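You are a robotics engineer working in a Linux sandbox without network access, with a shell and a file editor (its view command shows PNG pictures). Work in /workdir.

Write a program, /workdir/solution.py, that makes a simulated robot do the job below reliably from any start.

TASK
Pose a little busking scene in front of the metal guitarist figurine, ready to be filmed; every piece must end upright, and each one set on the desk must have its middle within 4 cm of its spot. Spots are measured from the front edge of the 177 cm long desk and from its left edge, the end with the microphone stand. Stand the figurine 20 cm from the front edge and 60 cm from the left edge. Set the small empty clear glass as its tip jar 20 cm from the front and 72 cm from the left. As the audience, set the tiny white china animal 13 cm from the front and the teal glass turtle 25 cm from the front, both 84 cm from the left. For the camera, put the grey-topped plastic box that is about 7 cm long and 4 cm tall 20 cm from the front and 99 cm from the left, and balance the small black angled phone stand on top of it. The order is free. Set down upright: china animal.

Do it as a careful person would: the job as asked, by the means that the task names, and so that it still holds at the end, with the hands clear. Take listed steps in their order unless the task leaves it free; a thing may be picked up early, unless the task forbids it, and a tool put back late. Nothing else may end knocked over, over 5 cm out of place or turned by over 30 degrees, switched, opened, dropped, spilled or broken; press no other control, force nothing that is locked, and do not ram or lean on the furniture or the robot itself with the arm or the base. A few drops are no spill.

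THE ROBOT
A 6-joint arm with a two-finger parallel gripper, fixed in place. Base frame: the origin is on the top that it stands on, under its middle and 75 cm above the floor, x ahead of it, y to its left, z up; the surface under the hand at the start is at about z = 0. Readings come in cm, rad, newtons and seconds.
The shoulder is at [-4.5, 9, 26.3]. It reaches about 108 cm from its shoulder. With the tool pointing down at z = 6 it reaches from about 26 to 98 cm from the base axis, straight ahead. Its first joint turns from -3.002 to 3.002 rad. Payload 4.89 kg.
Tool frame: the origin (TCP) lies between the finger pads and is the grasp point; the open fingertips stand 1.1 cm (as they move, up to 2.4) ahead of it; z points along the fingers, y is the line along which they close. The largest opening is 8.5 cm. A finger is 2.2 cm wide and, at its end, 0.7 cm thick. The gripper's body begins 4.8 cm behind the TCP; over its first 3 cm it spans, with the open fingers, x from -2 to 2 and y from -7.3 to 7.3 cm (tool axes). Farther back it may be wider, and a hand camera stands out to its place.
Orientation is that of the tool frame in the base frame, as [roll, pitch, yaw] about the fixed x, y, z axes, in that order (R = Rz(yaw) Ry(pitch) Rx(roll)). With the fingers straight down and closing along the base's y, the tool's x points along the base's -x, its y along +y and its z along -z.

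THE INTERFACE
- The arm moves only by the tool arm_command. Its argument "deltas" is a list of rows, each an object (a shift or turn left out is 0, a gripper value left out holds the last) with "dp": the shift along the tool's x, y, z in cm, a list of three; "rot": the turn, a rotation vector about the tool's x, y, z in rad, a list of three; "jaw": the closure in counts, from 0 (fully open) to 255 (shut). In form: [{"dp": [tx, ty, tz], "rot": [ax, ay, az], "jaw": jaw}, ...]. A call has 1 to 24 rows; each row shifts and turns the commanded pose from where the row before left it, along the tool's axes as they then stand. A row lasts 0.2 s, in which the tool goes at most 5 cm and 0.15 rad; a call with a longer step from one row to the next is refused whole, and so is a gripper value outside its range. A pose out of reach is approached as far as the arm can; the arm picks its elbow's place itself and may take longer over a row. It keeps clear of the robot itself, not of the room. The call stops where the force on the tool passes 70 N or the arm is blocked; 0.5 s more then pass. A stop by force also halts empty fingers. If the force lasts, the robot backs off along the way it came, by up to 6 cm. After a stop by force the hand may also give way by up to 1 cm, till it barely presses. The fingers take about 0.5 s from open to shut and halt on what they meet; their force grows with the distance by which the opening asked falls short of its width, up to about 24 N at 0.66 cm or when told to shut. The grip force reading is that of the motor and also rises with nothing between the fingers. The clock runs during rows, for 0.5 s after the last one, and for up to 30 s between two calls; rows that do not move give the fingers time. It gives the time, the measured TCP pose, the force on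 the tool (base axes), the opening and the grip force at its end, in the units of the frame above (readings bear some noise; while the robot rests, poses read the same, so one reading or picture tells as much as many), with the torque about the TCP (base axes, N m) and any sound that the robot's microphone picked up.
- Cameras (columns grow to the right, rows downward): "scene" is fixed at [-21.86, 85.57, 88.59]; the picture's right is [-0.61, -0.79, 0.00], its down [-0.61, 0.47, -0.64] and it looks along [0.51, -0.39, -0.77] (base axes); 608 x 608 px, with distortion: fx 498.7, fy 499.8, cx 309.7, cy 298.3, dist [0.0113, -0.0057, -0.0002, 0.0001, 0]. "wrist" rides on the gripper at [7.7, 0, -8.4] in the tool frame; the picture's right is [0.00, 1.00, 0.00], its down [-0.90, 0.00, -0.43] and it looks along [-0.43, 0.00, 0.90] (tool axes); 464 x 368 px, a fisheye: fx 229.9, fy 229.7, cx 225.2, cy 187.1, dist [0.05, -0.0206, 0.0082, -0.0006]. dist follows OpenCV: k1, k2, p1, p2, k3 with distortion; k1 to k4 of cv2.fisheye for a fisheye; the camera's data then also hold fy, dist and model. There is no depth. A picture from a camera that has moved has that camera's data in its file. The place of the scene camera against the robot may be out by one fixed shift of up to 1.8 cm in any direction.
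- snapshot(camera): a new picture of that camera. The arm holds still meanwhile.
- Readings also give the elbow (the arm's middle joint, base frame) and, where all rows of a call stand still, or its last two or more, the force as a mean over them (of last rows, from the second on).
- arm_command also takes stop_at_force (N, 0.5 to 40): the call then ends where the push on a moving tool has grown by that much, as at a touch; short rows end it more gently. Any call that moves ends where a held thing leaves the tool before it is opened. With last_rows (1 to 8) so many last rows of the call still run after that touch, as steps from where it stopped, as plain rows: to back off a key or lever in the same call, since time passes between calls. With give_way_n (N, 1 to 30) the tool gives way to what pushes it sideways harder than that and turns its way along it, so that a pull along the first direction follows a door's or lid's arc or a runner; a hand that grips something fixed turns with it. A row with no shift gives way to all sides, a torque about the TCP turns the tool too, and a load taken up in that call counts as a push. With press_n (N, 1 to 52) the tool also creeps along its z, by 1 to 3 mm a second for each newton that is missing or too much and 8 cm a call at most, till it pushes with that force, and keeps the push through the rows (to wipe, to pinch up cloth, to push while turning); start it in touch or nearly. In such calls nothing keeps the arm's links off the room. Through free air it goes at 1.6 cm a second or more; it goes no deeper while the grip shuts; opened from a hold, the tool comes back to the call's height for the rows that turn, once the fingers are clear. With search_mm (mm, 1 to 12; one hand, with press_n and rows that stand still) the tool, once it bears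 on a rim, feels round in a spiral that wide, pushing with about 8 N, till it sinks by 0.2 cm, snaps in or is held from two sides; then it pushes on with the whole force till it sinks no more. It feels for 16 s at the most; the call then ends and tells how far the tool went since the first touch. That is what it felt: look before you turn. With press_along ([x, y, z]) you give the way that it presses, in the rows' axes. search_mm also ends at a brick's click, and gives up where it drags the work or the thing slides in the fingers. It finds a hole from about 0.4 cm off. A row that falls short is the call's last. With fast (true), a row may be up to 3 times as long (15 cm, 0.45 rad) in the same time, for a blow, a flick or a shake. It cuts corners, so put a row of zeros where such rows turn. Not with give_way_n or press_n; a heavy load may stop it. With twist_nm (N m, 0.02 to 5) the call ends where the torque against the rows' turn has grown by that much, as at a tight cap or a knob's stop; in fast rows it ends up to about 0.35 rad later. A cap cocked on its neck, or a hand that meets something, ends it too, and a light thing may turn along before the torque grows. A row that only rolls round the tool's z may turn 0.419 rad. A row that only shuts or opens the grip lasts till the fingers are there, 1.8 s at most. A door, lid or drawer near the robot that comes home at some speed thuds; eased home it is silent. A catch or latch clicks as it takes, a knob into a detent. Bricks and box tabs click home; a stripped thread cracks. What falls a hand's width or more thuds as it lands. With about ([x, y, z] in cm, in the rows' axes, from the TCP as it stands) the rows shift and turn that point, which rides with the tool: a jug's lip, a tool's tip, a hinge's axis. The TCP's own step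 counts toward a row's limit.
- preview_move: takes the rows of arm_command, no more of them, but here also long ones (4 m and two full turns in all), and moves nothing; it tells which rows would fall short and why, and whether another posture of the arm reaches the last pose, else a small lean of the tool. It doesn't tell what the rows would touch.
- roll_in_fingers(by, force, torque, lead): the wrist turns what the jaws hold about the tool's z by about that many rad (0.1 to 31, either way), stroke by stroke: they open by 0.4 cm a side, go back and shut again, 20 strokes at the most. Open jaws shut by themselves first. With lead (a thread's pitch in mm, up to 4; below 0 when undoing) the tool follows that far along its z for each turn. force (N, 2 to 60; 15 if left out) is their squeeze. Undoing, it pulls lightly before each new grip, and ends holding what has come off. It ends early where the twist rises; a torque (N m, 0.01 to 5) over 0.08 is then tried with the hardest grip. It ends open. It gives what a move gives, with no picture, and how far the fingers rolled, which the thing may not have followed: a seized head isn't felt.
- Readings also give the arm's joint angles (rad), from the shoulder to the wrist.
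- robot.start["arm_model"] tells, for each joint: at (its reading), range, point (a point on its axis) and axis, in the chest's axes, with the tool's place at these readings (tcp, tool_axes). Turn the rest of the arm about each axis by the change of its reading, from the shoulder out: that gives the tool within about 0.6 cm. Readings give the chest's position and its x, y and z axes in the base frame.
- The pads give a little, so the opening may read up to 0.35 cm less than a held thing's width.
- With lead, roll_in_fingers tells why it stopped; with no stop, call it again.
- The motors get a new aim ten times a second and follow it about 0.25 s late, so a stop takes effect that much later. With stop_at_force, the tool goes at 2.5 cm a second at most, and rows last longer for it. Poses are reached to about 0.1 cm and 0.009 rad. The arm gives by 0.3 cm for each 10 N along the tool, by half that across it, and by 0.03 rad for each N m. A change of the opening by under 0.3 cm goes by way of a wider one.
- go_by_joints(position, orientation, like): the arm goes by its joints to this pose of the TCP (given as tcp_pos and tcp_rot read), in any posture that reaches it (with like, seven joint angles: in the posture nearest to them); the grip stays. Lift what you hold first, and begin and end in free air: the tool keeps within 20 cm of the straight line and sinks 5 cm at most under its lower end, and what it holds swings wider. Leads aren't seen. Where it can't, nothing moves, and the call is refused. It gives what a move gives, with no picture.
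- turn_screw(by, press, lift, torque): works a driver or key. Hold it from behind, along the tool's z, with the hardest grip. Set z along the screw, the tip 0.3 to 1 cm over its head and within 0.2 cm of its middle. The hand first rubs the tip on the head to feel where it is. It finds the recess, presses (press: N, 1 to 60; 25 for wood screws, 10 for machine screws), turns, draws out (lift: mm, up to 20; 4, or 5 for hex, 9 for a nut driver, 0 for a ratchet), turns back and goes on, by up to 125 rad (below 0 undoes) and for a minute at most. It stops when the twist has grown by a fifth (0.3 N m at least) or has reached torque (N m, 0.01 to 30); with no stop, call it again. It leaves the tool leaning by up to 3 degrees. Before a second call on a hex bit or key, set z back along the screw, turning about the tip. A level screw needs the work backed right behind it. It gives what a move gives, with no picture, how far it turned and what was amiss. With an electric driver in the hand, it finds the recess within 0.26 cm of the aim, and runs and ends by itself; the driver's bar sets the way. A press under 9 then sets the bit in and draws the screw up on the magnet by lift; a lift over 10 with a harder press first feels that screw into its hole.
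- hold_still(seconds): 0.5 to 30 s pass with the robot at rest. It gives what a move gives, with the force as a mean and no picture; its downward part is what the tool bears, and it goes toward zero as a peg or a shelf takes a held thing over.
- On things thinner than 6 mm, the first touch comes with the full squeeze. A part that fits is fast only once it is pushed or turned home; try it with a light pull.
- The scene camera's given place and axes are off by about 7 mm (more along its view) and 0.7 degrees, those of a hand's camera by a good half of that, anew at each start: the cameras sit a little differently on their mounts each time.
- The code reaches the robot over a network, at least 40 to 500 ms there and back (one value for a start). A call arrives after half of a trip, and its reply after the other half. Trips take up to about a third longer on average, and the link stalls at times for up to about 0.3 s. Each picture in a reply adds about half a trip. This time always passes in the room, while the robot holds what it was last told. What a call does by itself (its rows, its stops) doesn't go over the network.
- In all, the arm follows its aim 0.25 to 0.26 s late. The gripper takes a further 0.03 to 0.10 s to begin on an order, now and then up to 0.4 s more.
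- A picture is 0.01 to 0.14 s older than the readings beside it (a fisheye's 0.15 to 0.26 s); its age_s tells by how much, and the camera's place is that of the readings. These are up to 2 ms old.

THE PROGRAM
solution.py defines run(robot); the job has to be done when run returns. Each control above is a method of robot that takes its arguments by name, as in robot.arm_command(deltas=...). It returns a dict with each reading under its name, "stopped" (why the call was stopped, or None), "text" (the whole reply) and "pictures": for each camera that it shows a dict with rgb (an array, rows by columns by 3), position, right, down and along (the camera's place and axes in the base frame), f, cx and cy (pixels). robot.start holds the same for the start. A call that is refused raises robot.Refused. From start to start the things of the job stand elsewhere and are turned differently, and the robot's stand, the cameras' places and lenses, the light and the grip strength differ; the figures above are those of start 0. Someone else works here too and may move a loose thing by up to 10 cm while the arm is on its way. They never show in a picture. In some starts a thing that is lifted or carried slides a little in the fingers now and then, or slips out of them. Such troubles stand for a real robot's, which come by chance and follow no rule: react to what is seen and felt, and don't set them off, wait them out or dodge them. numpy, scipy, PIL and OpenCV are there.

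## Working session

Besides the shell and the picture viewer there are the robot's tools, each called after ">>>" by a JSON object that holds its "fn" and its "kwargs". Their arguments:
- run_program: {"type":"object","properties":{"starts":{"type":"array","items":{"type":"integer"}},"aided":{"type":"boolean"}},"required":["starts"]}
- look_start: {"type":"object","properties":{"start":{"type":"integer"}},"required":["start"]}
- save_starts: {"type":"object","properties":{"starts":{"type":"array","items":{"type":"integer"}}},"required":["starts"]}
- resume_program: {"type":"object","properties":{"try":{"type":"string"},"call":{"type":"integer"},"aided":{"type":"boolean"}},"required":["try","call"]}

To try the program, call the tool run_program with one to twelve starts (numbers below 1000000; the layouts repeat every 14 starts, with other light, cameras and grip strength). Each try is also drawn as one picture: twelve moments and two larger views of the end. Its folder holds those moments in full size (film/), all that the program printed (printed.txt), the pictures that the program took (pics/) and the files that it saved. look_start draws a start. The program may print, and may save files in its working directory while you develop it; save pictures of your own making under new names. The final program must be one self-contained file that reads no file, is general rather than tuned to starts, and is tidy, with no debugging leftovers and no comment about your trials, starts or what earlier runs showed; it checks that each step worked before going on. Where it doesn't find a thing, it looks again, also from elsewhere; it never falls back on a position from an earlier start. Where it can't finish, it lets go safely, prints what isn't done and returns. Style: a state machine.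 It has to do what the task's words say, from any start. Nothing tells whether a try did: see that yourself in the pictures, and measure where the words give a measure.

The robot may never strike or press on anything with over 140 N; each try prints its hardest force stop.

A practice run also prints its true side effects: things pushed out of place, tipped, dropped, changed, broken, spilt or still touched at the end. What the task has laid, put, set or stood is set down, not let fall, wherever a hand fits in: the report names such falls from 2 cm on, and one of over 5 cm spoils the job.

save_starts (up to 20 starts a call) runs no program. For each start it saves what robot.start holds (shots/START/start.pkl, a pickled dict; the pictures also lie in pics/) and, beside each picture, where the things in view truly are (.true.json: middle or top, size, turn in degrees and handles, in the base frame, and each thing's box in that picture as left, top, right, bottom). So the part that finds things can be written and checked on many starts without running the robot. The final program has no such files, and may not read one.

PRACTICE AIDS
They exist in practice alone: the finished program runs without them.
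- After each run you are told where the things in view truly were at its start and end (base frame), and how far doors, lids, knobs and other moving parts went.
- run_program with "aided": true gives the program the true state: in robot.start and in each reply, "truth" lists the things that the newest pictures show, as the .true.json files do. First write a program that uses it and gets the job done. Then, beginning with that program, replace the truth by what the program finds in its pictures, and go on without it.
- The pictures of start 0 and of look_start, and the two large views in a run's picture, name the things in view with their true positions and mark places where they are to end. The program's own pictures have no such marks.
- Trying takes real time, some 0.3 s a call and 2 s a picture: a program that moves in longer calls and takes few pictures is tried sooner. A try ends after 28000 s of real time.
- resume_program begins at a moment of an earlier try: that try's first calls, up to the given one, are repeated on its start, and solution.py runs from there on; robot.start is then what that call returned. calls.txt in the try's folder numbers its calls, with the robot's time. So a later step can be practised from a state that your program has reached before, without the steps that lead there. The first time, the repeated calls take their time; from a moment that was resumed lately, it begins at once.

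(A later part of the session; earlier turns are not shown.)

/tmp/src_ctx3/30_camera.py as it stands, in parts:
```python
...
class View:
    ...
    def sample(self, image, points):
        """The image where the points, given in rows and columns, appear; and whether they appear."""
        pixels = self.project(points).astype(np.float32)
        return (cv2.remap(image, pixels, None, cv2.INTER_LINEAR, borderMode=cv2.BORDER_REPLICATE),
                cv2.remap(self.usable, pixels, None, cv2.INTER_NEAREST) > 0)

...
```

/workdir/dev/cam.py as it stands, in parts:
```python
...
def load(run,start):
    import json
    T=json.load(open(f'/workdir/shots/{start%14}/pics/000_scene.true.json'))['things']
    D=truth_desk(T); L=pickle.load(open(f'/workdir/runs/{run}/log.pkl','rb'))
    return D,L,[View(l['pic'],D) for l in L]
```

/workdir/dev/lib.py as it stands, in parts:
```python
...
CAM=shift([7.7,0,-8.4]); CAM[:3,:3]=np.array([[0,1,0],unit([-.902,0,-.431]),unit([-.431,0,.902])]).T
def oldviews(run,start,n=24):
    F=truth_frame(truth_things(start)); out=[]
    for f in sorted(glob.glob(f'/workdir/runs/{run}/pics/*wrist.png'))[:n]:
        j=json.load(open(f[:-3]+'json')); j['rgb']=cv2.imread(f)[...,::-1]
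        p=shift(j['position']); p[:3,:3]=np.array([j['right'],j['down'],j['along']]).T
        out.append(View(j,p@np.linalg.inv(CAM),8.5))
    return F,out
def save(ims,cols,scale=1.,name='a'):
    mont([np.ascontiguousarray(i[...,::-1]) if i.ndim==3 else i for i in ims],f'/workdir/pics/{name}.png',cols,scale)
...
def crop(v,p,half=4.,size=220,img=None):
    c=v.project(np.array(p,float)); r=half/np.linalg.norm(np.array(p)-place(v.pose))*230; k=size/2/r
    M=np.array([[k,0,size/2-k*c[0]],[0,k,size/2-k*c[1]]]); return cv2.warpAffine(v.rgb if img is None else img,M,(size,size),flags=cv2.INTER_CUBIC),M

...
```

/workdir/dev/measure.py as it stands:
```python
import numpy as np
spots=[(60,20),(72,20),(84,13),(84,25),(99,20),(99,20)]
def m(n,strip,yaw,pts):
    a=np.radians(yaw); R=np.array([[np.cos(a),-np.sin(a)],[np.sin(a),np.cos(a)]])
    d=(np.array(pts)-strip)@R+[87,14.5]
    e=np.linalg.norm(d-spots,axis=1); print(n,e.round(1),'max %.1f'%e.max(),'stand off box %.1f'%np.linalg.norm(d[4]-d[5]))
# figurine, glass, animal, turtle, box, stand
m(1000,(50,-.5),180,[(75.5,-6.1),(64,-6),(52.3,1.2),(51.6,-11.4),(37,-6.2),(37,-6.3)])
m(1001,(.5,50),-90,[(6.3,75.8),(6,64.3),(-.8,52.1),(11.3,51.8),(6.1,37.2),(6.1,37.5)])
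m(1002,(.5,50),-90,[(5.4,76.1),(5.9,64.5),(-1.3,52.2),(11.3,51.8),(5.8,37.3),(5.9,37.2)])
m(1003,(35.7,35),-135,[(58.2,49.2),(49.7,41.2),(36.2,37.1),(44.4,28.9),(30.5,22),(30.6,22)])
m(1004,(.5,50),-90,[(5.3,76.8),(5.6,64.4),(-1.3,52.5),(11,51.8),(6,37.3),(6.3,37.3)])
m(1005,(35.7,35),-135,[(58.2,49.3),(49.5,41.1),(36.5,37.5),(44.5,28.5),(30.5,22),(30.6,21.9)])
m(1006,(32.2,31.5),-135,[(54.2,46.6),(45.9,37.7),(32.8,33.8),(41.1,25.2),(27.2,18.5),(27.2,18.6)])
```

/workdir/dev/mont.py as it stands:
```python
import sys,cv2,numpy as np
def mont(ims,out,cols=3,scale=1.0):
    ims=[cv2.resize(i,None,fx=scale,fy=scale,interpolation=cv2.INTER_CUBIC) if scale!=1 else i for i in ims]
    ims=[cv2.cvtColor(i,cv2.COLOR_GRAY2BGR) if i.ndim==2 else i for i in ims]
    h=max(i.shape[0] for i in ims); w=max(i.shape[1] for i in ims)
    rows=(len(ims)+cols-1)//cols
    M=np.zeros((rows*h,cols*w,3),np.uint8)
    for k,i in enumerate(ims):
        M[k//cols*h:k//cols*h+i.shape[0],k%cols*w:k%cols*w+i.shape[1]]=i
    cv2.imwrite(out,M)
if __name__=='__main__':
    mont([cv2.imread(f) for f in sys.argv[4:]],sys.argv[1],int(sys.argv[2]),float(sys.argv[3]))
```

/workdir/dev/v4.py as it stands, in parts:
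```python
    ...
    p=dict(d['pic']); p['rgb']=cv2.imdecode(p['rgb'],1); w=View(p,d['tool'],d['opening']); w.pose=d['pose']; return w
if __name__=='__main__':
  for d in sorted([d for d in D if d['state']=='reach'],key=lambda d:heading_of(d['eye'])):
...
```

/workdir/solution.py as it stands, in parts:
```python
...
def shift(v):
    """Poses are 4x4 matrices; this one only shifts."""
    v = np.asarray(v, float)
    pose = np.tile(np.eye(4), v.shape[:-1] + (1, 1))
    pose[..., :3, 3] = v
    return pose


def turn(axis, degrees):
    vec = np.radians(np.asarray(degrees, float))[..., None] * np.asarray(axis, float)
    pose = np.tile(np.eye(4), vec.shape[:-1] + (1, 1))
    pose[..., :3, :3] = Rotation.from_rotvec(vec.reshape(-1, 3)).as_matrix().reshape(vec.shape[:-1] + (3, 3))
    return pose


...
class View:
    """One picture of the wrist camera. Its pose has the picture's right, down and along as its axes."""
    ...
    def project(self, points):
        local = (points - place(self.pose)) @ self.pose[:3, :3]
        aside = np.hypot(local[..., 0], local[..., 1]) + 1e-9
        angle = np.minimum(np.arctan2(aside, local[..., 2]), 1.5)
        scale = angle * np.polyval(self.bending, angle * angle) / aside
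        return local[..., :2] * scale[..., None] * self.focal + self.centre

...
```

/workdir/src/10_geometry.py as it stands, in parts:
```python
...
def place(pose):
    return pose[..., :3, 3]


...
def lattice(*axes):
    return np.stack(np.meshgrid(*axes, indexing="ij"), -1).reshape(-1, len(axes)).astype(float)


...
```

View /workdir/runs/034_start1000/film.png

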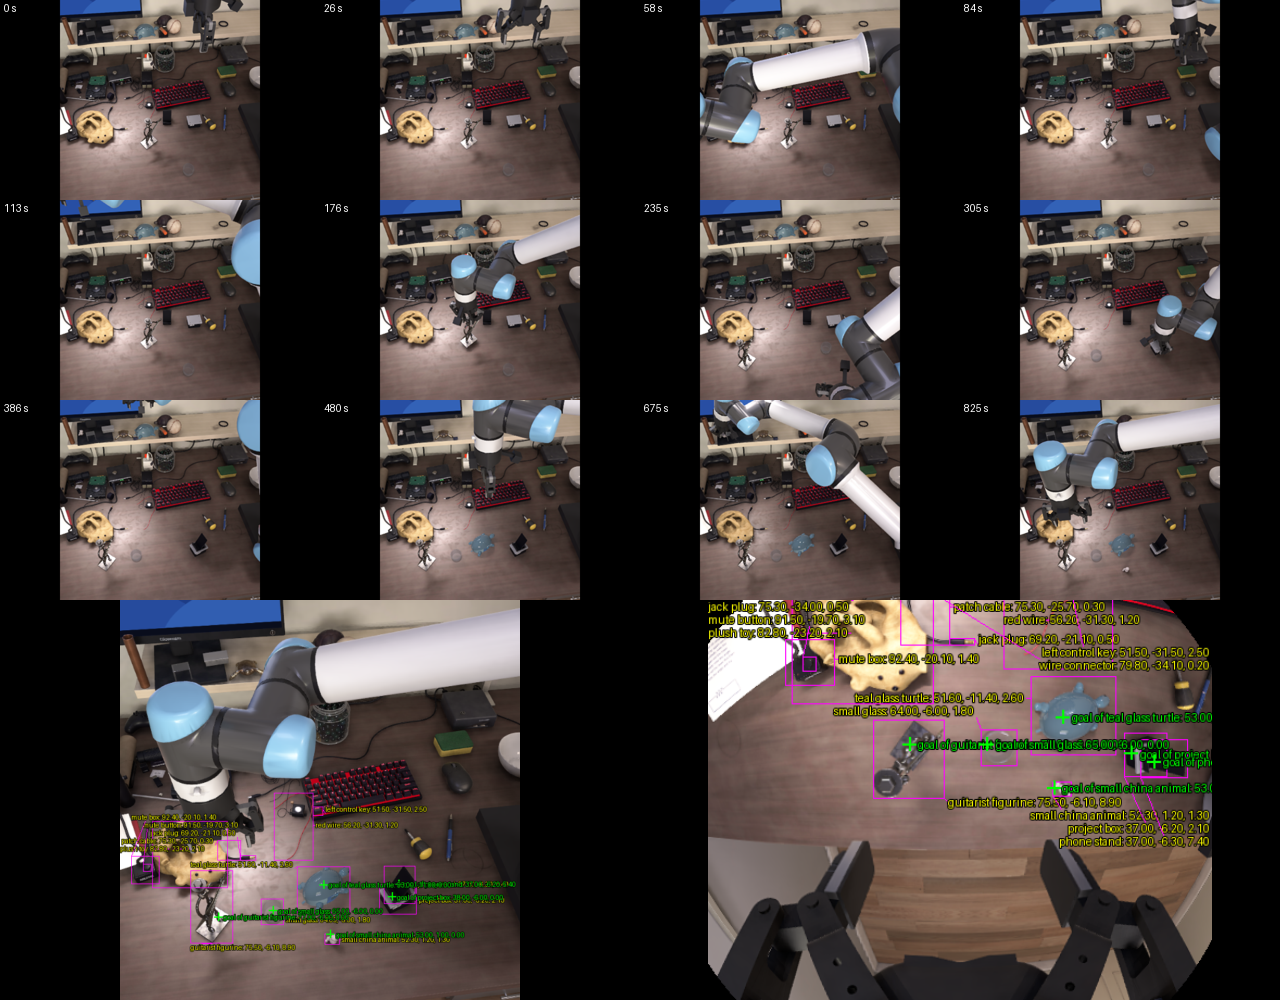

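>>> {"fn": "run_program", "kwargs": {"starts": [1007,1008,1009,1010,1011,1012,1013]}}

```text
start 1007: the program ran to its end; ended at 558 s after 235 calls; force stops 0; side effects: none; picture: runs/035_start1007/film.png
truly, at the start (base frame, cm): guitarist figurine middle [13.3, 65.3, 8.9], turned -71.0 degrees; desk front strip top [0.5, 50.0, 0.0], turned -90.0 degrees; small glass middle [12.6, 44.2, 1.8], turned -5.0 degrees; small china animal middle [59.0, 77.0, 26.7], turned -90.0 degrees; project box middle [20.4, 41.0, 2.1], turned -55.0 degrees; phone stand middle [20.2, 49.8, 3.3], turned -90.0 degrees; teal glass turtle middle [61.5, 53.8, 26.8], turned -78.0 degrees
truly, at the end (base frame, cm): guitarist figurine middle [5.8, 75.6, 8.9], turned -64.0 degrees; desk front strip top [0.5, 50.0, 0.0], turned -90.0 degrees; small glass middle [6.2, 64.1, 1.8], turned 35.0 degrees; small china animal middle [-0.6, 51.9, 1.3], turned 105.0 degrees; project box middle [6.6, 37.0, 2.1], turned -39.0 degrees; phone stand middle [6.4, 36.8, 7.4], turned -40.0 degrees; teal glass turtle middle [11.3, 51.9, 2.6], turned -49.0 degrees; jack plug middle [21.1, 69.2, 0.5], turned -91.0 degrees; plush toy middle [23.2, 82.8, 2.1]; patch cable middle [25.7, 75.3, 0.3]; mute button middle [19.6, 91.5, 3.1], slid to -0.0 (shut 0.0, open 0.3); mute box middle [20.1, 92.4, 1.4], turned -74.0 degrees; jack plug middle [34.0, 75.3, 0.5], turned -25.0 degrees; red wire middle [31.3, 56.2, 1.2]; left control key middle [31.5, 51.5, 2.5], slid to -0.0 (shut 0.0, open 0.4); wire connector middle [34.1, 79.8, 0.2], turned -95.0 degrees
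truly, parts that move: mute button slides from 0 (shut) to 3 (open) mm: -0 at the start, -0 to -0 on the way, -0 at the end; microphone turns from -25 (shut) to 25 (open) degrees: 0 at the start, 0 to 0 on the way, 0 at the end; head thumb screw turns from 0 (shut) to 180 (open) degrees: 0 at the start, 0 to 0 on the way, 0 at the end; left control key slides from 0 (shut) to 4 (open) mm: -0 at the start, -0 to -0 on the way, -0 at the end; system key slides from 0 (shut) to 4 (open) mm: -0 at the start, -0 to -0 on the way, -0 at the end; left shift key slides from 0 (shut) to 4 (open) mm: -0 at the start, -0 to -0 on the way, -0 at the end; left alt key slides from 0 (shut) to 4 (open) mm: -0 at the start, -0 to -0 on the way, -0 at the end; caps lock key slides from 0 (shut) to 4 (open) mm: -0 at the start, -0 to -0 on the way, -0 at the end
the scene is set

start 1008: the program ran to its end; ended at 530 s after 235 calls; force stops 0; side effects: none; picture: runs/035_start1008/film.png
truly, at the start (base frame, cm): guitarist figurine middle [12.6, 57.2, 8.9], turned -134.0 degrees; desk front strip top [0.5, 50.0, 0.0], turned -90.0 degrees; small glass middle [13.3, 44.6, 1.8], turned -70.0 degrees; small china animal middle [59.0, 77.0, 26.7], turned -90.0 degrees; project box middle [20.0, 36.0, 2.1], turned -90.0 degrees; phone stand middle [22.7, 45.5, 3.3], turned -28.0 degrees; teal glass turtle middle [61.4, 53.8, 26.8], turned -78.0 degrees
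truly, at the end (base frame, cm): guitarist figurine middle [5.3, 76.4, 8.9], turned -125.0 degrees; desk front strip top [0.5, 50.0, 0.0], turned -90.0 degrees; small glass middle [5.7, 64.6, 1.8], turned -60.0 degrees; small china animal middle [-0.9, 52.5, 1.3], turned 109.0 degrees; project box middle [5.9, 37.4, 2.1], turned -70.0 degrees; phone stand middle [5.9, 37.4, 7.4], turned -71.0 degrees; teal glass turtle middle [11.1, 52.1, 2.6], turned -50.0 degrees; jack plug middle [21.0, 69.2, 0.5], turned -91.0 degrees; plush toy middle [23.1, 82.8, 2.1]; patch cable middle [25.7, 75.3, 0.3]; mute button middle [19.6, 91.5, 3.1], slid to -0.0 (shut 0.0, open 0.3); mute box middle [20.1, 92.4, 1.4], turned -74.0 degrees; jack plug middle [34.0, 75.3, 0.5], turned -25.0 degrees; red wire middle [31.3, 56.2, 1.2]; wire connector middle [34.1, 79.8, 0.2], turned -95.0 degrees; mute box lead middle [29.3, 96.7, 6.6]
truly, parts that move: mute button slides from 0 (shut) to 3 (open) mm: -0 at the start, -0 to -0 on the way, -0 at the end; head thumb screw turns from 0 (shut) to 180 (open) degrees: 0 at the start, 0 to 0 on the way, 0 at the end; microphone turns from -25 (shut) to 25 (open) degrees: 0 at the start, 0 to 0 on the way, 0 at the end; microphone pole slides from 0 (shut) to 60 (open) mm: -0 at the start, -0 to -0 on the way, -0 at the end; left control key slides from 0 (shut) to 4 (open) mm: -0 at the start, -0 to -0 on the way, -0 at the end; system key slides from 0 (shut) to 4 (open) mm: -0 at the start, -0 to -0 on the way, -0 at the end; left shift key slides from 0 (shut) to 4 (open) mm: -0 at the start, -0 to -0 on the way, -0 at the end; left alt key slides from 0 (shut) to 4 (open) mm: -0 at the start, -0 to -0 on the way, -0 at the end
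the scene is set

start 1009: the program ran to its end; ended at 569 s after 254 calls; force stops 0; side effects: none; picture: runs/035_start1009/film.png
truly, at the start (base frame, cm): guitarist figurine middle [12.7, 66.7, 8.9], turned 131.0 degrees; desk front strip top [0.5, 50.0, 0.0], turned -90.0 degrees; small glass middle [7.6, 47.2, 1.8], turned 15.0 degrees; small china animal middle [59.0, 77.0, 26.7], turned -90.0 degrees; project box middle [20.0, 36.0, 2.1], turned -90.0 degrees; phone stand middle [21.6, 43.8, 3.3], turned -79.0 degrees; teal glass turtle middle [61.5, 53.8, 26.8], turned -78.0 degrees; baseball middle [60.3, 40.4, 27.9], turned -30.0 degrees; orange lip balm middle [58.9, 45.9, 26.6], turned 22.0 degrees; finned heat sink middle [58.6, 46.0, 25.0], turned -90.0 degrees; monitor power button middle [62.8, 58.5, 33.1], slid to -0.0 (shut 0.0, open 0.2); grey eraser middle [57.0, 59.9, 24.7], turned -84.0 degrees; dark wooden turtle middle [66.7, 44.8, 27.2], turned 96.0 degrees
truly, at the end (base frame, cm): guitarist figurine middle [5.4, 76.7, 8.9], turned 137.0 degrees; desk front strip top [0.5, 50.0, 0.0], turned -90.0 degrees; small glass middle [6.0, 64.3, 1.8], turned 24.0 degrees; small china animal middle [-0.8, 52.1, 1.3], turned 106.0 degrees; project box middle [6.3, 36.7, 2.1], turned -50.0 degrees; phone stand middle [6.2, 36.9, 7.4], turned -49.0 degrees; teal glass turtle middle [11.4, 51.4, 2.6], turned -49.0 degrees; jack plug middle [21.1, 69.2, 0.5], turned -91.0 degrees; plush toy middle [23.2, 82.8, 2.1]; patch cable middle [25.7, 75.3, 0.3]; mute button middle [19.6, 91.5, 3.1], slid to -0.0 (shut 0.0, open 0.3); mute box middle [20.1, 92.4, 1.4], turned -74.0 degrees; jack plug middle [34.0, 75.3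, 0.5], turned -25.0 degrees; red wire middle [31.3, 56.2, 1.2]; left control key middle [31.5, 51.5, 2.5], slid to -0.0 (shut 0.0, open 0.4); wire connector middle [34.1, 79.8, 0.2], turned -95.0 degrees
truly, parts that move: monitor power button slides from 0 (shut) to 2 (open) mm: -0 at the start, -0 to -0 on the way, -0 at the end; mute button slides from 0 (shut) to 3 (open) mm: -0 at the start, -0 to -0 on the way, -0 at the end; microphone turns from -25 (shut) to 25 (open) degrees: 0 at the start, 0 to 0 on the way, 0 at the end; head thumb screw turns from 0 (shut) to 180 (open) degrees: 0 at the start, 0 to 0 on the way, 0 at the end; microphone pole slides from 0 (shut) to 60 (open) mm: -0 at the start, -0 to -0 on the way, -0 at the end; left control key slides from 0 (shut) to 4 (open) mm: -0 at the start, -0 to -0 on the way, -0 at the end; system key slides from 0 (shut) to 4 (open) mm: -0 at the start, -0 to -0 on the way, -0 at the end; left shift key slides from 0 (shut) to 4 (open) mm: -0 at the start, -0 to -0 on the way, -0 at the end
something near the box is no longer where it was
the scene is set

start 1010: the program ran to its end; ended at 524 s after 217 calls; force stops 0; side effects: none; picture: runs/035_start1010/film.png
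truly, at the start (base frame, cm): guitarist figurine middle [52.4, 35.3, 8.9], turned 72.0 degrees; desk front strip top [32.2, 31.5, 0.0], turned -135.0 degrees; small glass middle [36.9, 27.2, 1.8], turned -119.0 degrees; small china animal middle [99.1, 16.9, 26.7], turned -42.0 degrees; project box middle [37.2, 9.8, 2.1], turned -143.0 degrees; phone stand middle [44.0, 15.0, 3.3], turned -105.0 degrees; teal glass turtle middle [77.9, -9.0, 26.8], turned -123.0 degrees
truly, at the end (base frame, cm): guitarist figurine middle [54.8, 47.0, 8.9], turned 81.0 degrees; desk front strip top [32.2, 31.5, 0.0], turned -135.0 degrees; small glass middle [46.3, 37.7, 1.8], turned -109.0 degrees; small china animal middle [32.9, 34.2, 1.3], turned -16.0 degrees; project box middle [27.2, 18.7, 2.1], turned -125.0 degrees; phone stand middle [27.2, 18.8, 7.4], turned -125.0 degrees; teal glass turtle middle [41.3, 25.3, 2.6], turned -95.0 degrees; jack plug middle [60.3, 30.5, 0.5], turned -136.0 degrees; plush toy middle [71.4, 38.7, 2.1]; patch cable middle [67.9, 31.5, 0.3]; mute button middle [75.0, 47.3, 3.1], slid to -0.0 (shut 0.0, open 0.3); mute box middle [76.0, 47.6, 1.4], turned -119.0 degrees; jack plug middle [73.7, 25.7, 0.5], turned -70.0 degrees; red wire middle [58.3, 14.1, 1.2]; wire connector middle [77.0, 28.8, 0.2], turned -140.0 degrees; mute box lead middle [85.5, 44.1, 6.6]
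truly, parts that move: mute button slides from 0 (shut) to 3 (open) mm: -0 at the start, -0 to -0 on the way, -0 at the end; microphone turns from -25 (shut) to 25 (open) degrees: 0 at the start, 0 to 0 on the way, 0 at the end; head thumb screw turns from 0 (shut) to 180 (open) degrees: 0 at the start, 0 to 0 on the way, 0 at the end; left control key slides from 0 (shut) to 4 (open) mm: -0 at the start, -0 to -0 on the way, -0 at the end; system key slides from 0 (shut) to 4 (open) mm: -0 at the start, -0 to -0 on the way, -0 at the end; left shift key slides from 0 (shut) to 4 (open) mm: -0 at the start, -0 to -0 on the way, -0 at the end; left alt key slides from 0 (shut) to 4 (open) mm: -0 at the start, -0 to -0 on the way, -0 at the end; caps lock key slides from 0 (shut) to 4 (open) mm: -0 at the start, -0 to -0 on the way, -0 at the end
the scene is set

start 1011: the program ran to its end; ended at 491 s after 229 calls; force stops 0; side effects: none; picture: runs/035_start1011/film.png
truly, at the start (base frame, cm): guitarist figurine middle [9.7, 65.8, 8.9], turned -172.0 degrees; desk front strip top [0.5, 50.0, 0.0], turned -90.0 degrees; small glass middle [9.6, 46.4, 1.8], turned -78.0 degrees; small china animal middle [59.0, 77.0, 26.7], turned -90.0 degrees; project box middle [18.5, 36.8, 2.1], turned -1.0 degrees; phone stand middle [19.8, 48.3, 3.3], turned -141.0 degrees; teal glass turtle middle [61.4, 53.8, 26.8], turned -78.0 degrees
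truly, at the end (base frame, cm): guitarist figurine middle [5.3, 76.0, 8.9], turned -164.0 degrees; desk front strip top [0.5, 50.0, 0.0], turned -90.0 degrees; small glass middle [5.7, 64.2, 1.8], turned -69.0 degrees; small china animal middle [-1.0, 52.2, 1.3], turned 121.0 degrees; project box middle [6.0, 37.3, 2.1], turned 20.0 degrees; phone stand middle [5.8, 37.3, 7.4], turned -160.0 degrees; teal glass turtle middle [11.3, 51.7, 2.6], turned -50.0 degrees; jack plug middle [21.0, 69.2, 0.5], turned -91.0 degrees; plush toy middle [23.1, 82.8, 2.1]; patch cable middle [25.7, 75.3, 0.3]; mute button middle [19.6, 91.5, 3.1], slid to -0.0 (shut 0.0, open 0.3); mute box middle [20.1, 92.4, 1.4], turned -74.0 degrees; jack plug middle [34.0, 75.3, 0.5], turned -25.0 degrees; red wire middle [31.3, 56.2, 1.2]; left control key middle [31.5, 51.5, 2.5], slid to -0.0 (shut 0.0, open 0.4); wire connector middle [34.1, 79.8, 0.2], turned -95.0 degrees
truly, parts that move: left control key slides from 0 (shut) to 4 (open) mm: -0 at the start, -0 to -0 on the way, -0 at the end; mute button slides from 0 (shut) to 3 (open) mm: -0 at the start, -0 to -0 on the way, -0 at the end; microphone turns from -25 (shut) to 25 (open) degrees: 0 at the start, 0 to 0 on the way, 0 at the end; head thumb screw turns from 0 (shut) to 180 (open) degrees: 0 at the start, 0 to 0 on the way, 0 at the end; microphone pole slides from 0 (shut) to 60 (open) mm: -0 at the start, -0 to -0 on the way, -0 at the end; system key slides from 0 (shut) to 4 (open) mm: -0 at the start, -0 to -0 on the way, -0 at the end; left shift key slides from 0 (shut) to 4 (open) mm: -0 at the start, -0 to -0 on the way, -0 at the end; left alt key slides from 0 (shut) to 4 (open) mm: -0 at the start, -0 to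 -0 on the way, -0 at the end
the scene is set

start 1012: the program ran to its end; ended at 492 s after 244 calls; force stops 0; side effects: none; picture: runs/035_start1012/film.png
truly, at the start (base frame, cm): guitarist figurine middle [10.2, 66.0, 8.9], turned 125.0 degrees; desk front strip top [0.5, 50.0, 0.0], turned -90.0 degrees; small glass middle [13.4, 46.5, 1.8], turned -71.0 degrees; small china animal middle [59.0, 77.0, 26.7], turned -90.0 degrees; project box middle [18.1, 37.7, 2.1], turned 128.0 degrees; phone stand middle [22.0, 49.0, 3.3], turned -90.0 degrees; teal glass turtle middle [61.5, 53.8, 26.8], turned -78.0 degrees
truly, at the end (base frame, cm): guitarist figurine middle [5.5, 76.5, 8.9], turned 135.0 degrees; desk front strip top [0.5, 50.0, 0.0], turned -90.0 degrees; small glass middle [5.7, 64.2, 1.8], turned -61.0 degrees; small china animal middle [-1.1, 52.1, 1.3], turned 113.0 degrees; project box middle [5.8, 37.1, 2.1], turned 140.0 degrees; phone stand middle [5.7, 37.1, 7.4], turned -41.0 degrees; teal glass turtle middle [10.1, 54.3, 2.6], turned 42.0 degrees; jack plug middle [21.1, 69.2, 0.5], turned -91.0 degrees; plush toy middle [23.2, 82.8, 2.1]; patch cable middle [25.7, 75.3, 0.3]; mute button middle [19.6, 91.5, 3.1], slid to -0.0 (shut 0.0, open 0.3); mute box middle [20.1, 92.4, 1.4], turned -74.0 degrees; jack plug middle [34.0, 75.3, 0.5], turned -25.0 degrees; red wire middle [31.3, 56.2, 1.2]; left control key middle [31.5, 51.5, 2.5], slid to -0.0 (shut 0.0, open 0.4); wire connector middle [34.1, 79.8, 0.2], turned -95.0 degrees
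truly, parts that move: mute button slides from 0 (shut) to 3 (open) mm: -0 at the start, -0 to -0 on the way, -0 at the end; microphone turns from -25 (shut) to 25 (open) degrees: 0 at the start, 0 to 0 on the way, 0 at the end; head thumb screw turns from 0 (shut) to 180 (open) degrees: 0 at the start, 0 to 0 on the way, 0 at the end; microphone pole slides from 0 (shut) to 60 (open) mm: -0 at the start, -0 to -0 on the way, -0 at the end; left control key slides from 0 (shut) to 4 (open) mm: -0 at the start, -0 to -0 on the way, -0 at the end; system key slides from 0 (shut) to 4 (open) mm: -0 at the start, -0 to -0 on the way, -0 at the end; left shift key slides from 0 (shut) to 4 (open) mm: -0 at the start, -0 to -0 on the way, -0 at the end; left alt key slides from 0 (shut) to 4 (open) mm: -0 at the start, -0 to -0 on the way, -0 at the end
something near the box is no longer where it was
the scene is set

start 1013: the program ran to its end; ended at 499 s after 234 calls; force stops 0; side effects: none; picture: runs/035_start1013/film.png
truly, at the start (base frame, cm): guitarist figurine middle [12.9, 56.2, 8.9], turned 25.0 degrees; desk front strip top [0.5, 50.0, 0.0], turned -90.0 degrees; small glass middle [9.9, 44.5, 1.8], turned 74.0 degrees; small china animal middle [59.0, 77.0, 26.7], turned -90.0 degrees; project box middle [20.0, 36.0, 2.1], turned -90.0 degrees; phone stand middle [23.3, 43.8, 3.3], turned -128.0 degrees; teal glass turtle middle [61.5, 53.8, 26.8], turned -78.0 degrees; baseball middle [60.3, 40.4, 27.9], turned -30.0 degrees; orange lip balm middle [58.9, 45.9, 26.6], turned 22.0 degrees; finned heat sink middle [58.6, 46.0, 25.0], turned -90.0 degrees; grey eraser middle [57.0, 59.9, 24.7], turned -84.0 degrees; monitor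 power button middle [62.8, 58.5, 33.1], slid to -0.0 (shut 0.0, open 0.2)
truly, at the end (base frame, cm): guitarist figurine middle [6.0, 76.3, 8.9], turned 36.0 degrees; desk front strip top [0.5, 50.0, 0.0], turned -90.0 degrees; small glass middle [5.8, 64.2, 1.8], turned 84.0 degrees; small china animal middle [-0.9, 52.0, 1.3], turned 108.0 degrees; project box middle [5.8, 37.2, 2.1], turned -70.0 degrees; phone stand middle [5.8, 37.1, 7.4], turned -70.0 degrees; teal glass turtle middle [11.1, 51.9, 2.6], turned -50.0 degrees; jack plug middle [21.1, 69.2, 0.5], turned -91.0 degrees; plush toy middle [23.2, 82.8, 2.1]; patch cable middle [25.7, 75.3, 0.3]; mute button middle [19.6, 91.5, 3.1], slid to -0.0 (shut 0.0, open 0.3); mute box middle [20.1, 92.4, 1.4], turned -74.0 degrees; jack plug middle [34.0, 75.3, 0.5], turned -25.0 degrees; red wire middle [31.3, 56.2, 1.2]; left control key middle [31.5, 51.5, 2.5], slid to -0.0 (shut 0.0, open 0.4); wire connector middle [34.1, 79.8, 0.2], turned -95.0 degrees
truly, parts that move: monitor power button slides from 0 (shut) to 2 (open) mm: -0 at the start, -0 to -0 on the way, -0 at the end; mute button slides from 0 (shut) to 3 (open) mm: -0 at the start, -0 to -0 on the way, -0 at the end; microphone turns from -25 (shut) to 25 (open) degrees: 0 at the start, 0 to 0 on the way, 0 at the end; head thumb screw turns from 0 (shut) to 180 (open) degrees: 0 at the start, 0 to 0 on the way, 0 at the end; microphone pole slides from 0 (shut) to 60 (open) mm: -0 at the start, -0 to -0 on the way, -0 at the end; left control key slides from 0 (shut) to 4 (open) mm: -0 at the start, -0 to -0 on the way, -0 at the end; system key slides from 0 (shut) to 4 (open) mm: -0 at the start, -0 to -0 on the way, -0 at the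 end; left shift key slides from 0 (shut) to 4 (open) mm: -0 at the start, -0 to -0 on the way, -0 at the end
the scene is set
```

```bash
cd /workdir; cat >> dev/measure.py <<'EOF'
m(1007,(.5,50),-90,[(5.8,75.6),(6.2,64.1),(-.6,51.9),(11.3,51.9),(6.6,37),(6.4,36.8)])
m(1008,(.5,50),-90,[(5.3,76.4),(5.7,64.6),(-.9,52.5),(11.1,52.1),(5.9,37.4),(5.9,37.4)])
m(1009,(.5,50),-90,[(5.4,76.7),(6,64.3),(-.8,52.1),(11.4,51.4),(6.3,36.7),(6.2,36.9)])
m(1010,(32.2,31.5),-135,[(54.8,47),(46.3,37.7),(32.9,34.2),(41.3,25.3),(27.2,18.7),(27.2,18.8)])
m(1011,(.5,50),-90,[(5.3,76),(5.7,64.2),(-1,52.2),(11.3,51.7),(6,37.3),(5.8,37.3)])
m(1012,(.5,50),-90,[(5.5,76.5),(5.7,64.2),(-1.1,52.1),(10.1,54.3),(5.8,37.1),(5.7,37.1)])
m(1013,(.5,50),-90,[(6,76.3),(5.8,64.2),(-.9,52),(11.1,51.9),(5.8,37.2),(5.8,37.1)])
EOF
python3 dev/measure.py | tail -7; md5sum solution.py runs/035_start1013/solution.py; ls runs/034_start1000/pics | tail -5; head -3 runs/034_start1000/calls.txt | cut -c1-200
cat > dev/ends.py <<'EOF'
from lib import *
strip={1000:((50,-.5),180),1003:((35.7,35),-135),1005:((35.7,35),-135),1006:((32.2,31.5),-135),1010:((32.2,31.5),-135)}
def views(run,n):
    (x,y),yaw=strip.get(n,((.5,50),-90)); Fi=np.linalg.inv(shift([x,y,0])@turn(Z,yaw)@shift([-87,-14.5,0])); out=[]
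    for f in sorted(glob.glob(run+'/pics/*wrist.png'),key=lambda f:int(os.path.basename(f).split('_')[0])):
        j=json.load(open(f[:-3]+'json')); j['rgb']=cv2.imread(f)[...,::-1]
        p=shift(j['position']); p[:3,:3]=np.array([j['right'],j['down'],j['along']]).T
        v=View(j,p@np.linalg.inv(CAM),8.5); v.pose=Fi@v.reported; v.name=os.path.basename(f); out.append(v)
    return out
if __name__=='__main__':
    ims=[]
    for n in range(1000,1014):
        run=glob.glob(f'/workdir/runs/03[45]_start{n}')[0]; v=views(run,n)[-1]
        c=v.project(np.array([81.,19,5])); M=np.array([[1.35,0,200-1.35*c[0]],[0,1.35,115-1.35*c[1]]])
        im=cv2.warpAffine(v.rgb,M,(400,230),flags=cv2.INTER_CUBIC); cv2.putText(im,str(n),(4,16),0,.55,(255,255,0),2); ims.append(im)
    save(ims,4,name='ends')
EOF
cd dev && python3 ends.py
```

```text
1007 [1.4 0.9 1.2 1.1 1.2 1.3] max 1.4 stand off box 0.3
1008 [0.9 0.5 0.5 0.9 0.6 0.6] max 0.9 stand off box 0.0
1009 [0.7 0.7 0.9 1.6 1.3 1.1] max 1.6 stand off box 0.2
1010 [0.5 0.7 0.6 1.  0.6 0.5] max 1.0 stand off box 0.1
1011 [1.2 0.9 0.8 1.3 0.7 0.7] max 1.3 stand off box 0.2
1012 [0.7 0.9 0.9 1.6 0.9 0.9] max 1.6 stand off box 0.1
1013 [0.7 0.8 1.  1.1 0.8 0.9] max 1.1 stand off box 0.1
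28b331048dfa47e56a72b12338f226d8  solution.py
28b331048dfa47e56a72b12338f226d8  runs/035_start1013/solution.py
384_wrist.png
387_wrist.json
387_wrist.png
390_wrist.json
390_wrist.png
1 1.3 s arm_command
2 1.7 s snapshot
3 6.6 s arm_command
```

View /workdir/pics/ends.png

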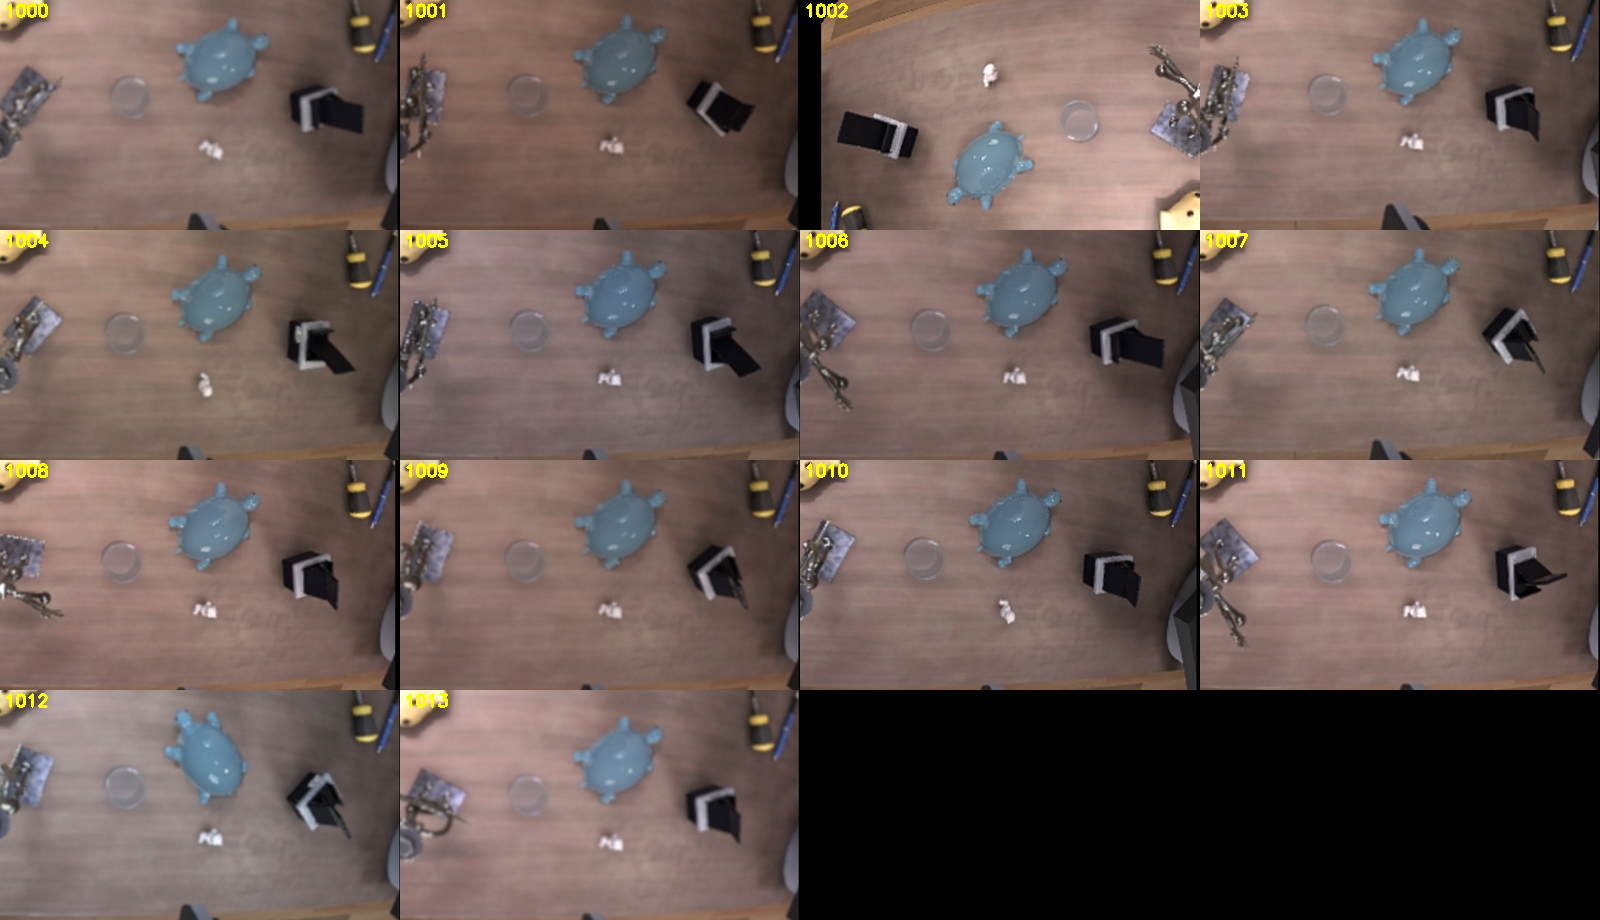

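```bash
cd /workdir/dev && cat > tro.py <<'EOF'
from ends import *
ims=[]
def add(v,p,half,label):
    im=crop(v,p,half,200)[0]; cv2.putText(im,label+' '+v.name.split('_')[0],(3,14),0,.45,(255,255,0),1); ims.append(im)
V=views('/workdir/runs/034_start1000',1000)
near=[v for v in V if np.linalg.norm(place(v.pose)-[50.7,75.8,26.5])<29 and v.sample(v.usable,np.array([[[50.7,75.8,26.5]]]))[1].all()]
print(len(near),[v.name[:3] for v in near])
for v in near[-24:]: add(v,(51,75.3,26.3),5,'1000')
while len(ims)%8: ims.append(np.zeros((200,200,3),np.uint8))
V=views('/workdir/runs/034_start1006',1006)
near=[v for v in V if np.linalg.norm(place(v.pose)-[83,75.5,27])<30 and v.sample(v.usable,np.array([[[83,75.5,27.]]]))[1].all()]
print(len(near),[v.name[:3] for v in near])
for v in [near[i] for i in np.linspace(0,len(near)-1,8).astype(int)]: add(v,(83,75.5,27),12,'1006')
save(ims,8,name='tro')
ims=[]
for n in (1000,1005,1009,1012):
    run=glob.glob(f'/workdir/runs/03[45]_start{n}')[0]
    for f in sorted(glob.glob(run+'/film/*.png'))[4:10]:
        im=cv2.resize(cv2.imread(f)[...,::-1],(300,300),interpolation=cv2.INTER_AREA); cv2.putText(im,f'{n} '+os.path.basename(f)[3:-4],(3,14),0,.45,(255,255,0),1); ims.append(im)
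save(ims,6,name='tro2')
EOF
python3 tro.py
```

```text
19 ['239', '242', '248', '251', '254', '259', '261', '278', '281', '284', '287', '290', '297', '300', '303', '306', '309', '316', '318']
22 ['160', '164', '168', '171', '174', '177', '180', '187', '190', '206', '212', '216', '219', '225', '229', '232', '235', '238', '241', '249', '251', '287']
```

View /workdir/pics/tro.png

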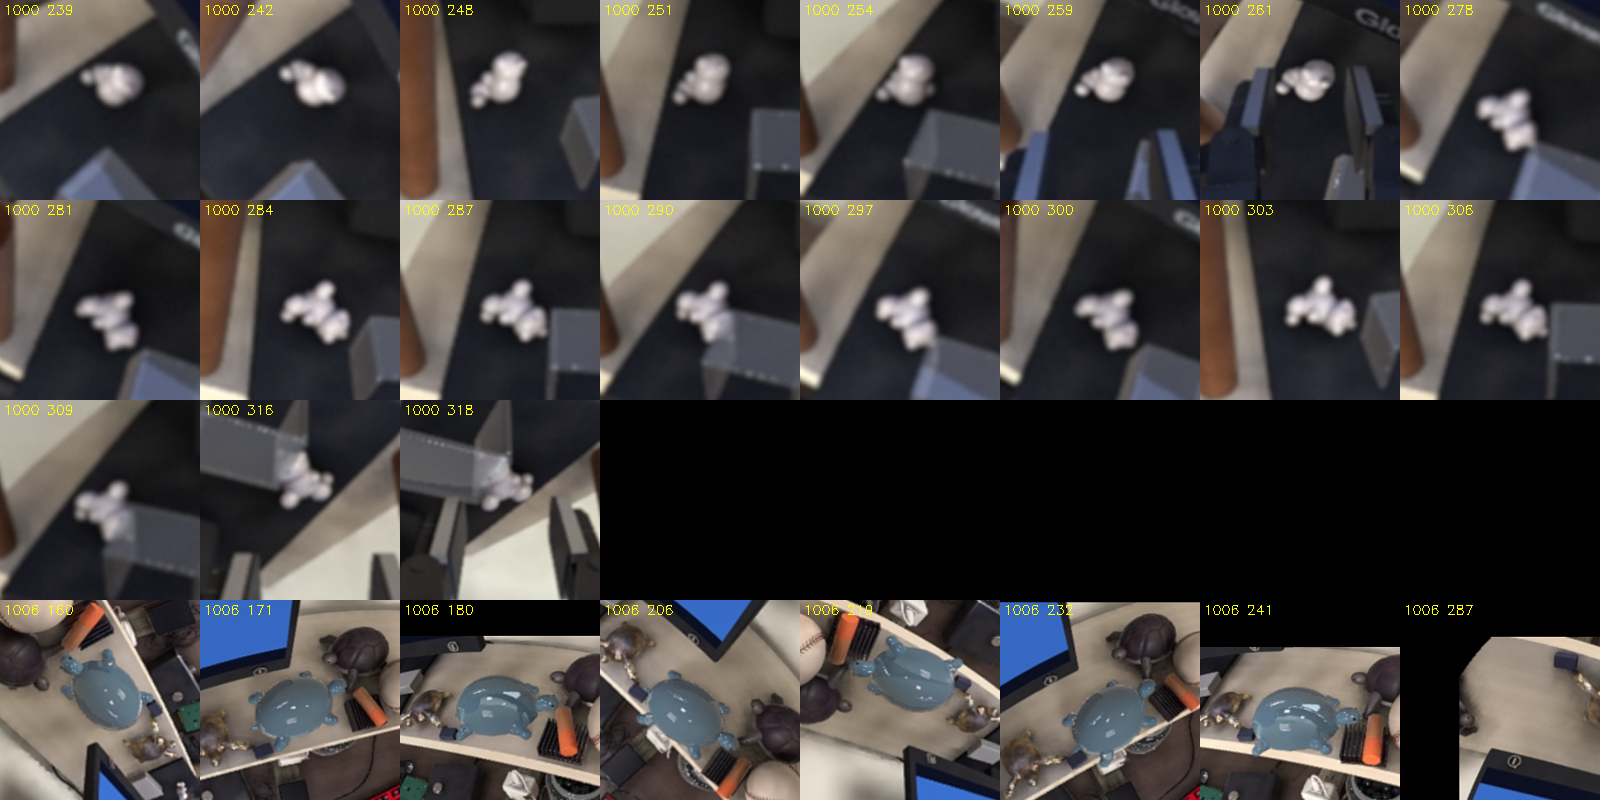

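```bash
cd /workdir/dev && cat > tro3.py <<'EOF'
from ends import *
ims=[]
def top(vs,label):
    g=lattice(np.arange(45,4,-.125),np.arange(70,118,.125),[0])[:,[1,0,2]].reshape(328,-1,3)+[0,0,2.5]
    im,seen=vs.sample(vs.rgb,g); im=im*seen[...,None].astype(np.uint8); im=cv2.resize(im,(256,219),interpolation=cv2.INTER_AREA)
    cv2.putText(im,label+' '+vs.name.split('_')[0],(3,14),0,.45,(255,255,0),1); ims.append(im)
for n,name,p in ((1000,'glass',(93.7,11.1,2)),(1005,'box',(98.3,33,3)),(1009,'box',(101,34,3)),(1012,'box',(99.3,32.1,3))):
    V=views(glob.glob(f'/workdir/runs/03[45]_start{n}')[0],n)
    low=[i for i,v in enumerate(V) if i>20 and np.linalg.norm(place(v.pose)[:2]-p[:2])<14 and place(v.pose)[2]<26]
    i=low[0]; pre=min(V[:20],key=lambda v:np.linalg.norm(place(v.pose)[:2]-p[:2])+(0 if v.sample(v.usable,np.array([[p]],float))[1].all() else 99))
    for v in [pre]+V[i:i+5]: top(v,str(n))
save(ims,6,name='tro3')
EOF
python3 tro3.py
```

```text
(no output)
```

View /workdir/pics/tro3.png

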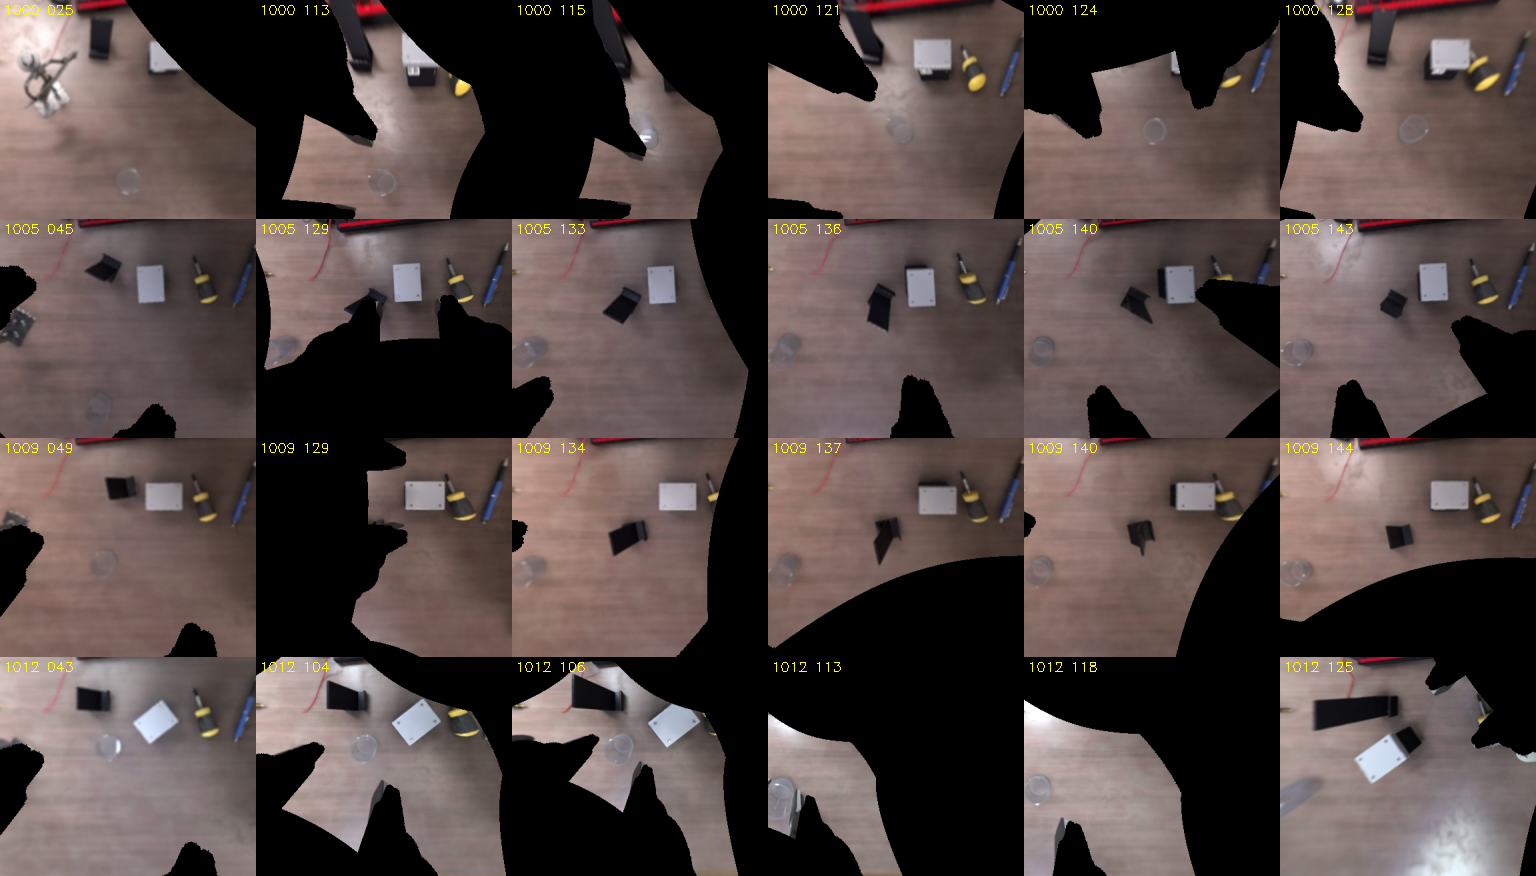

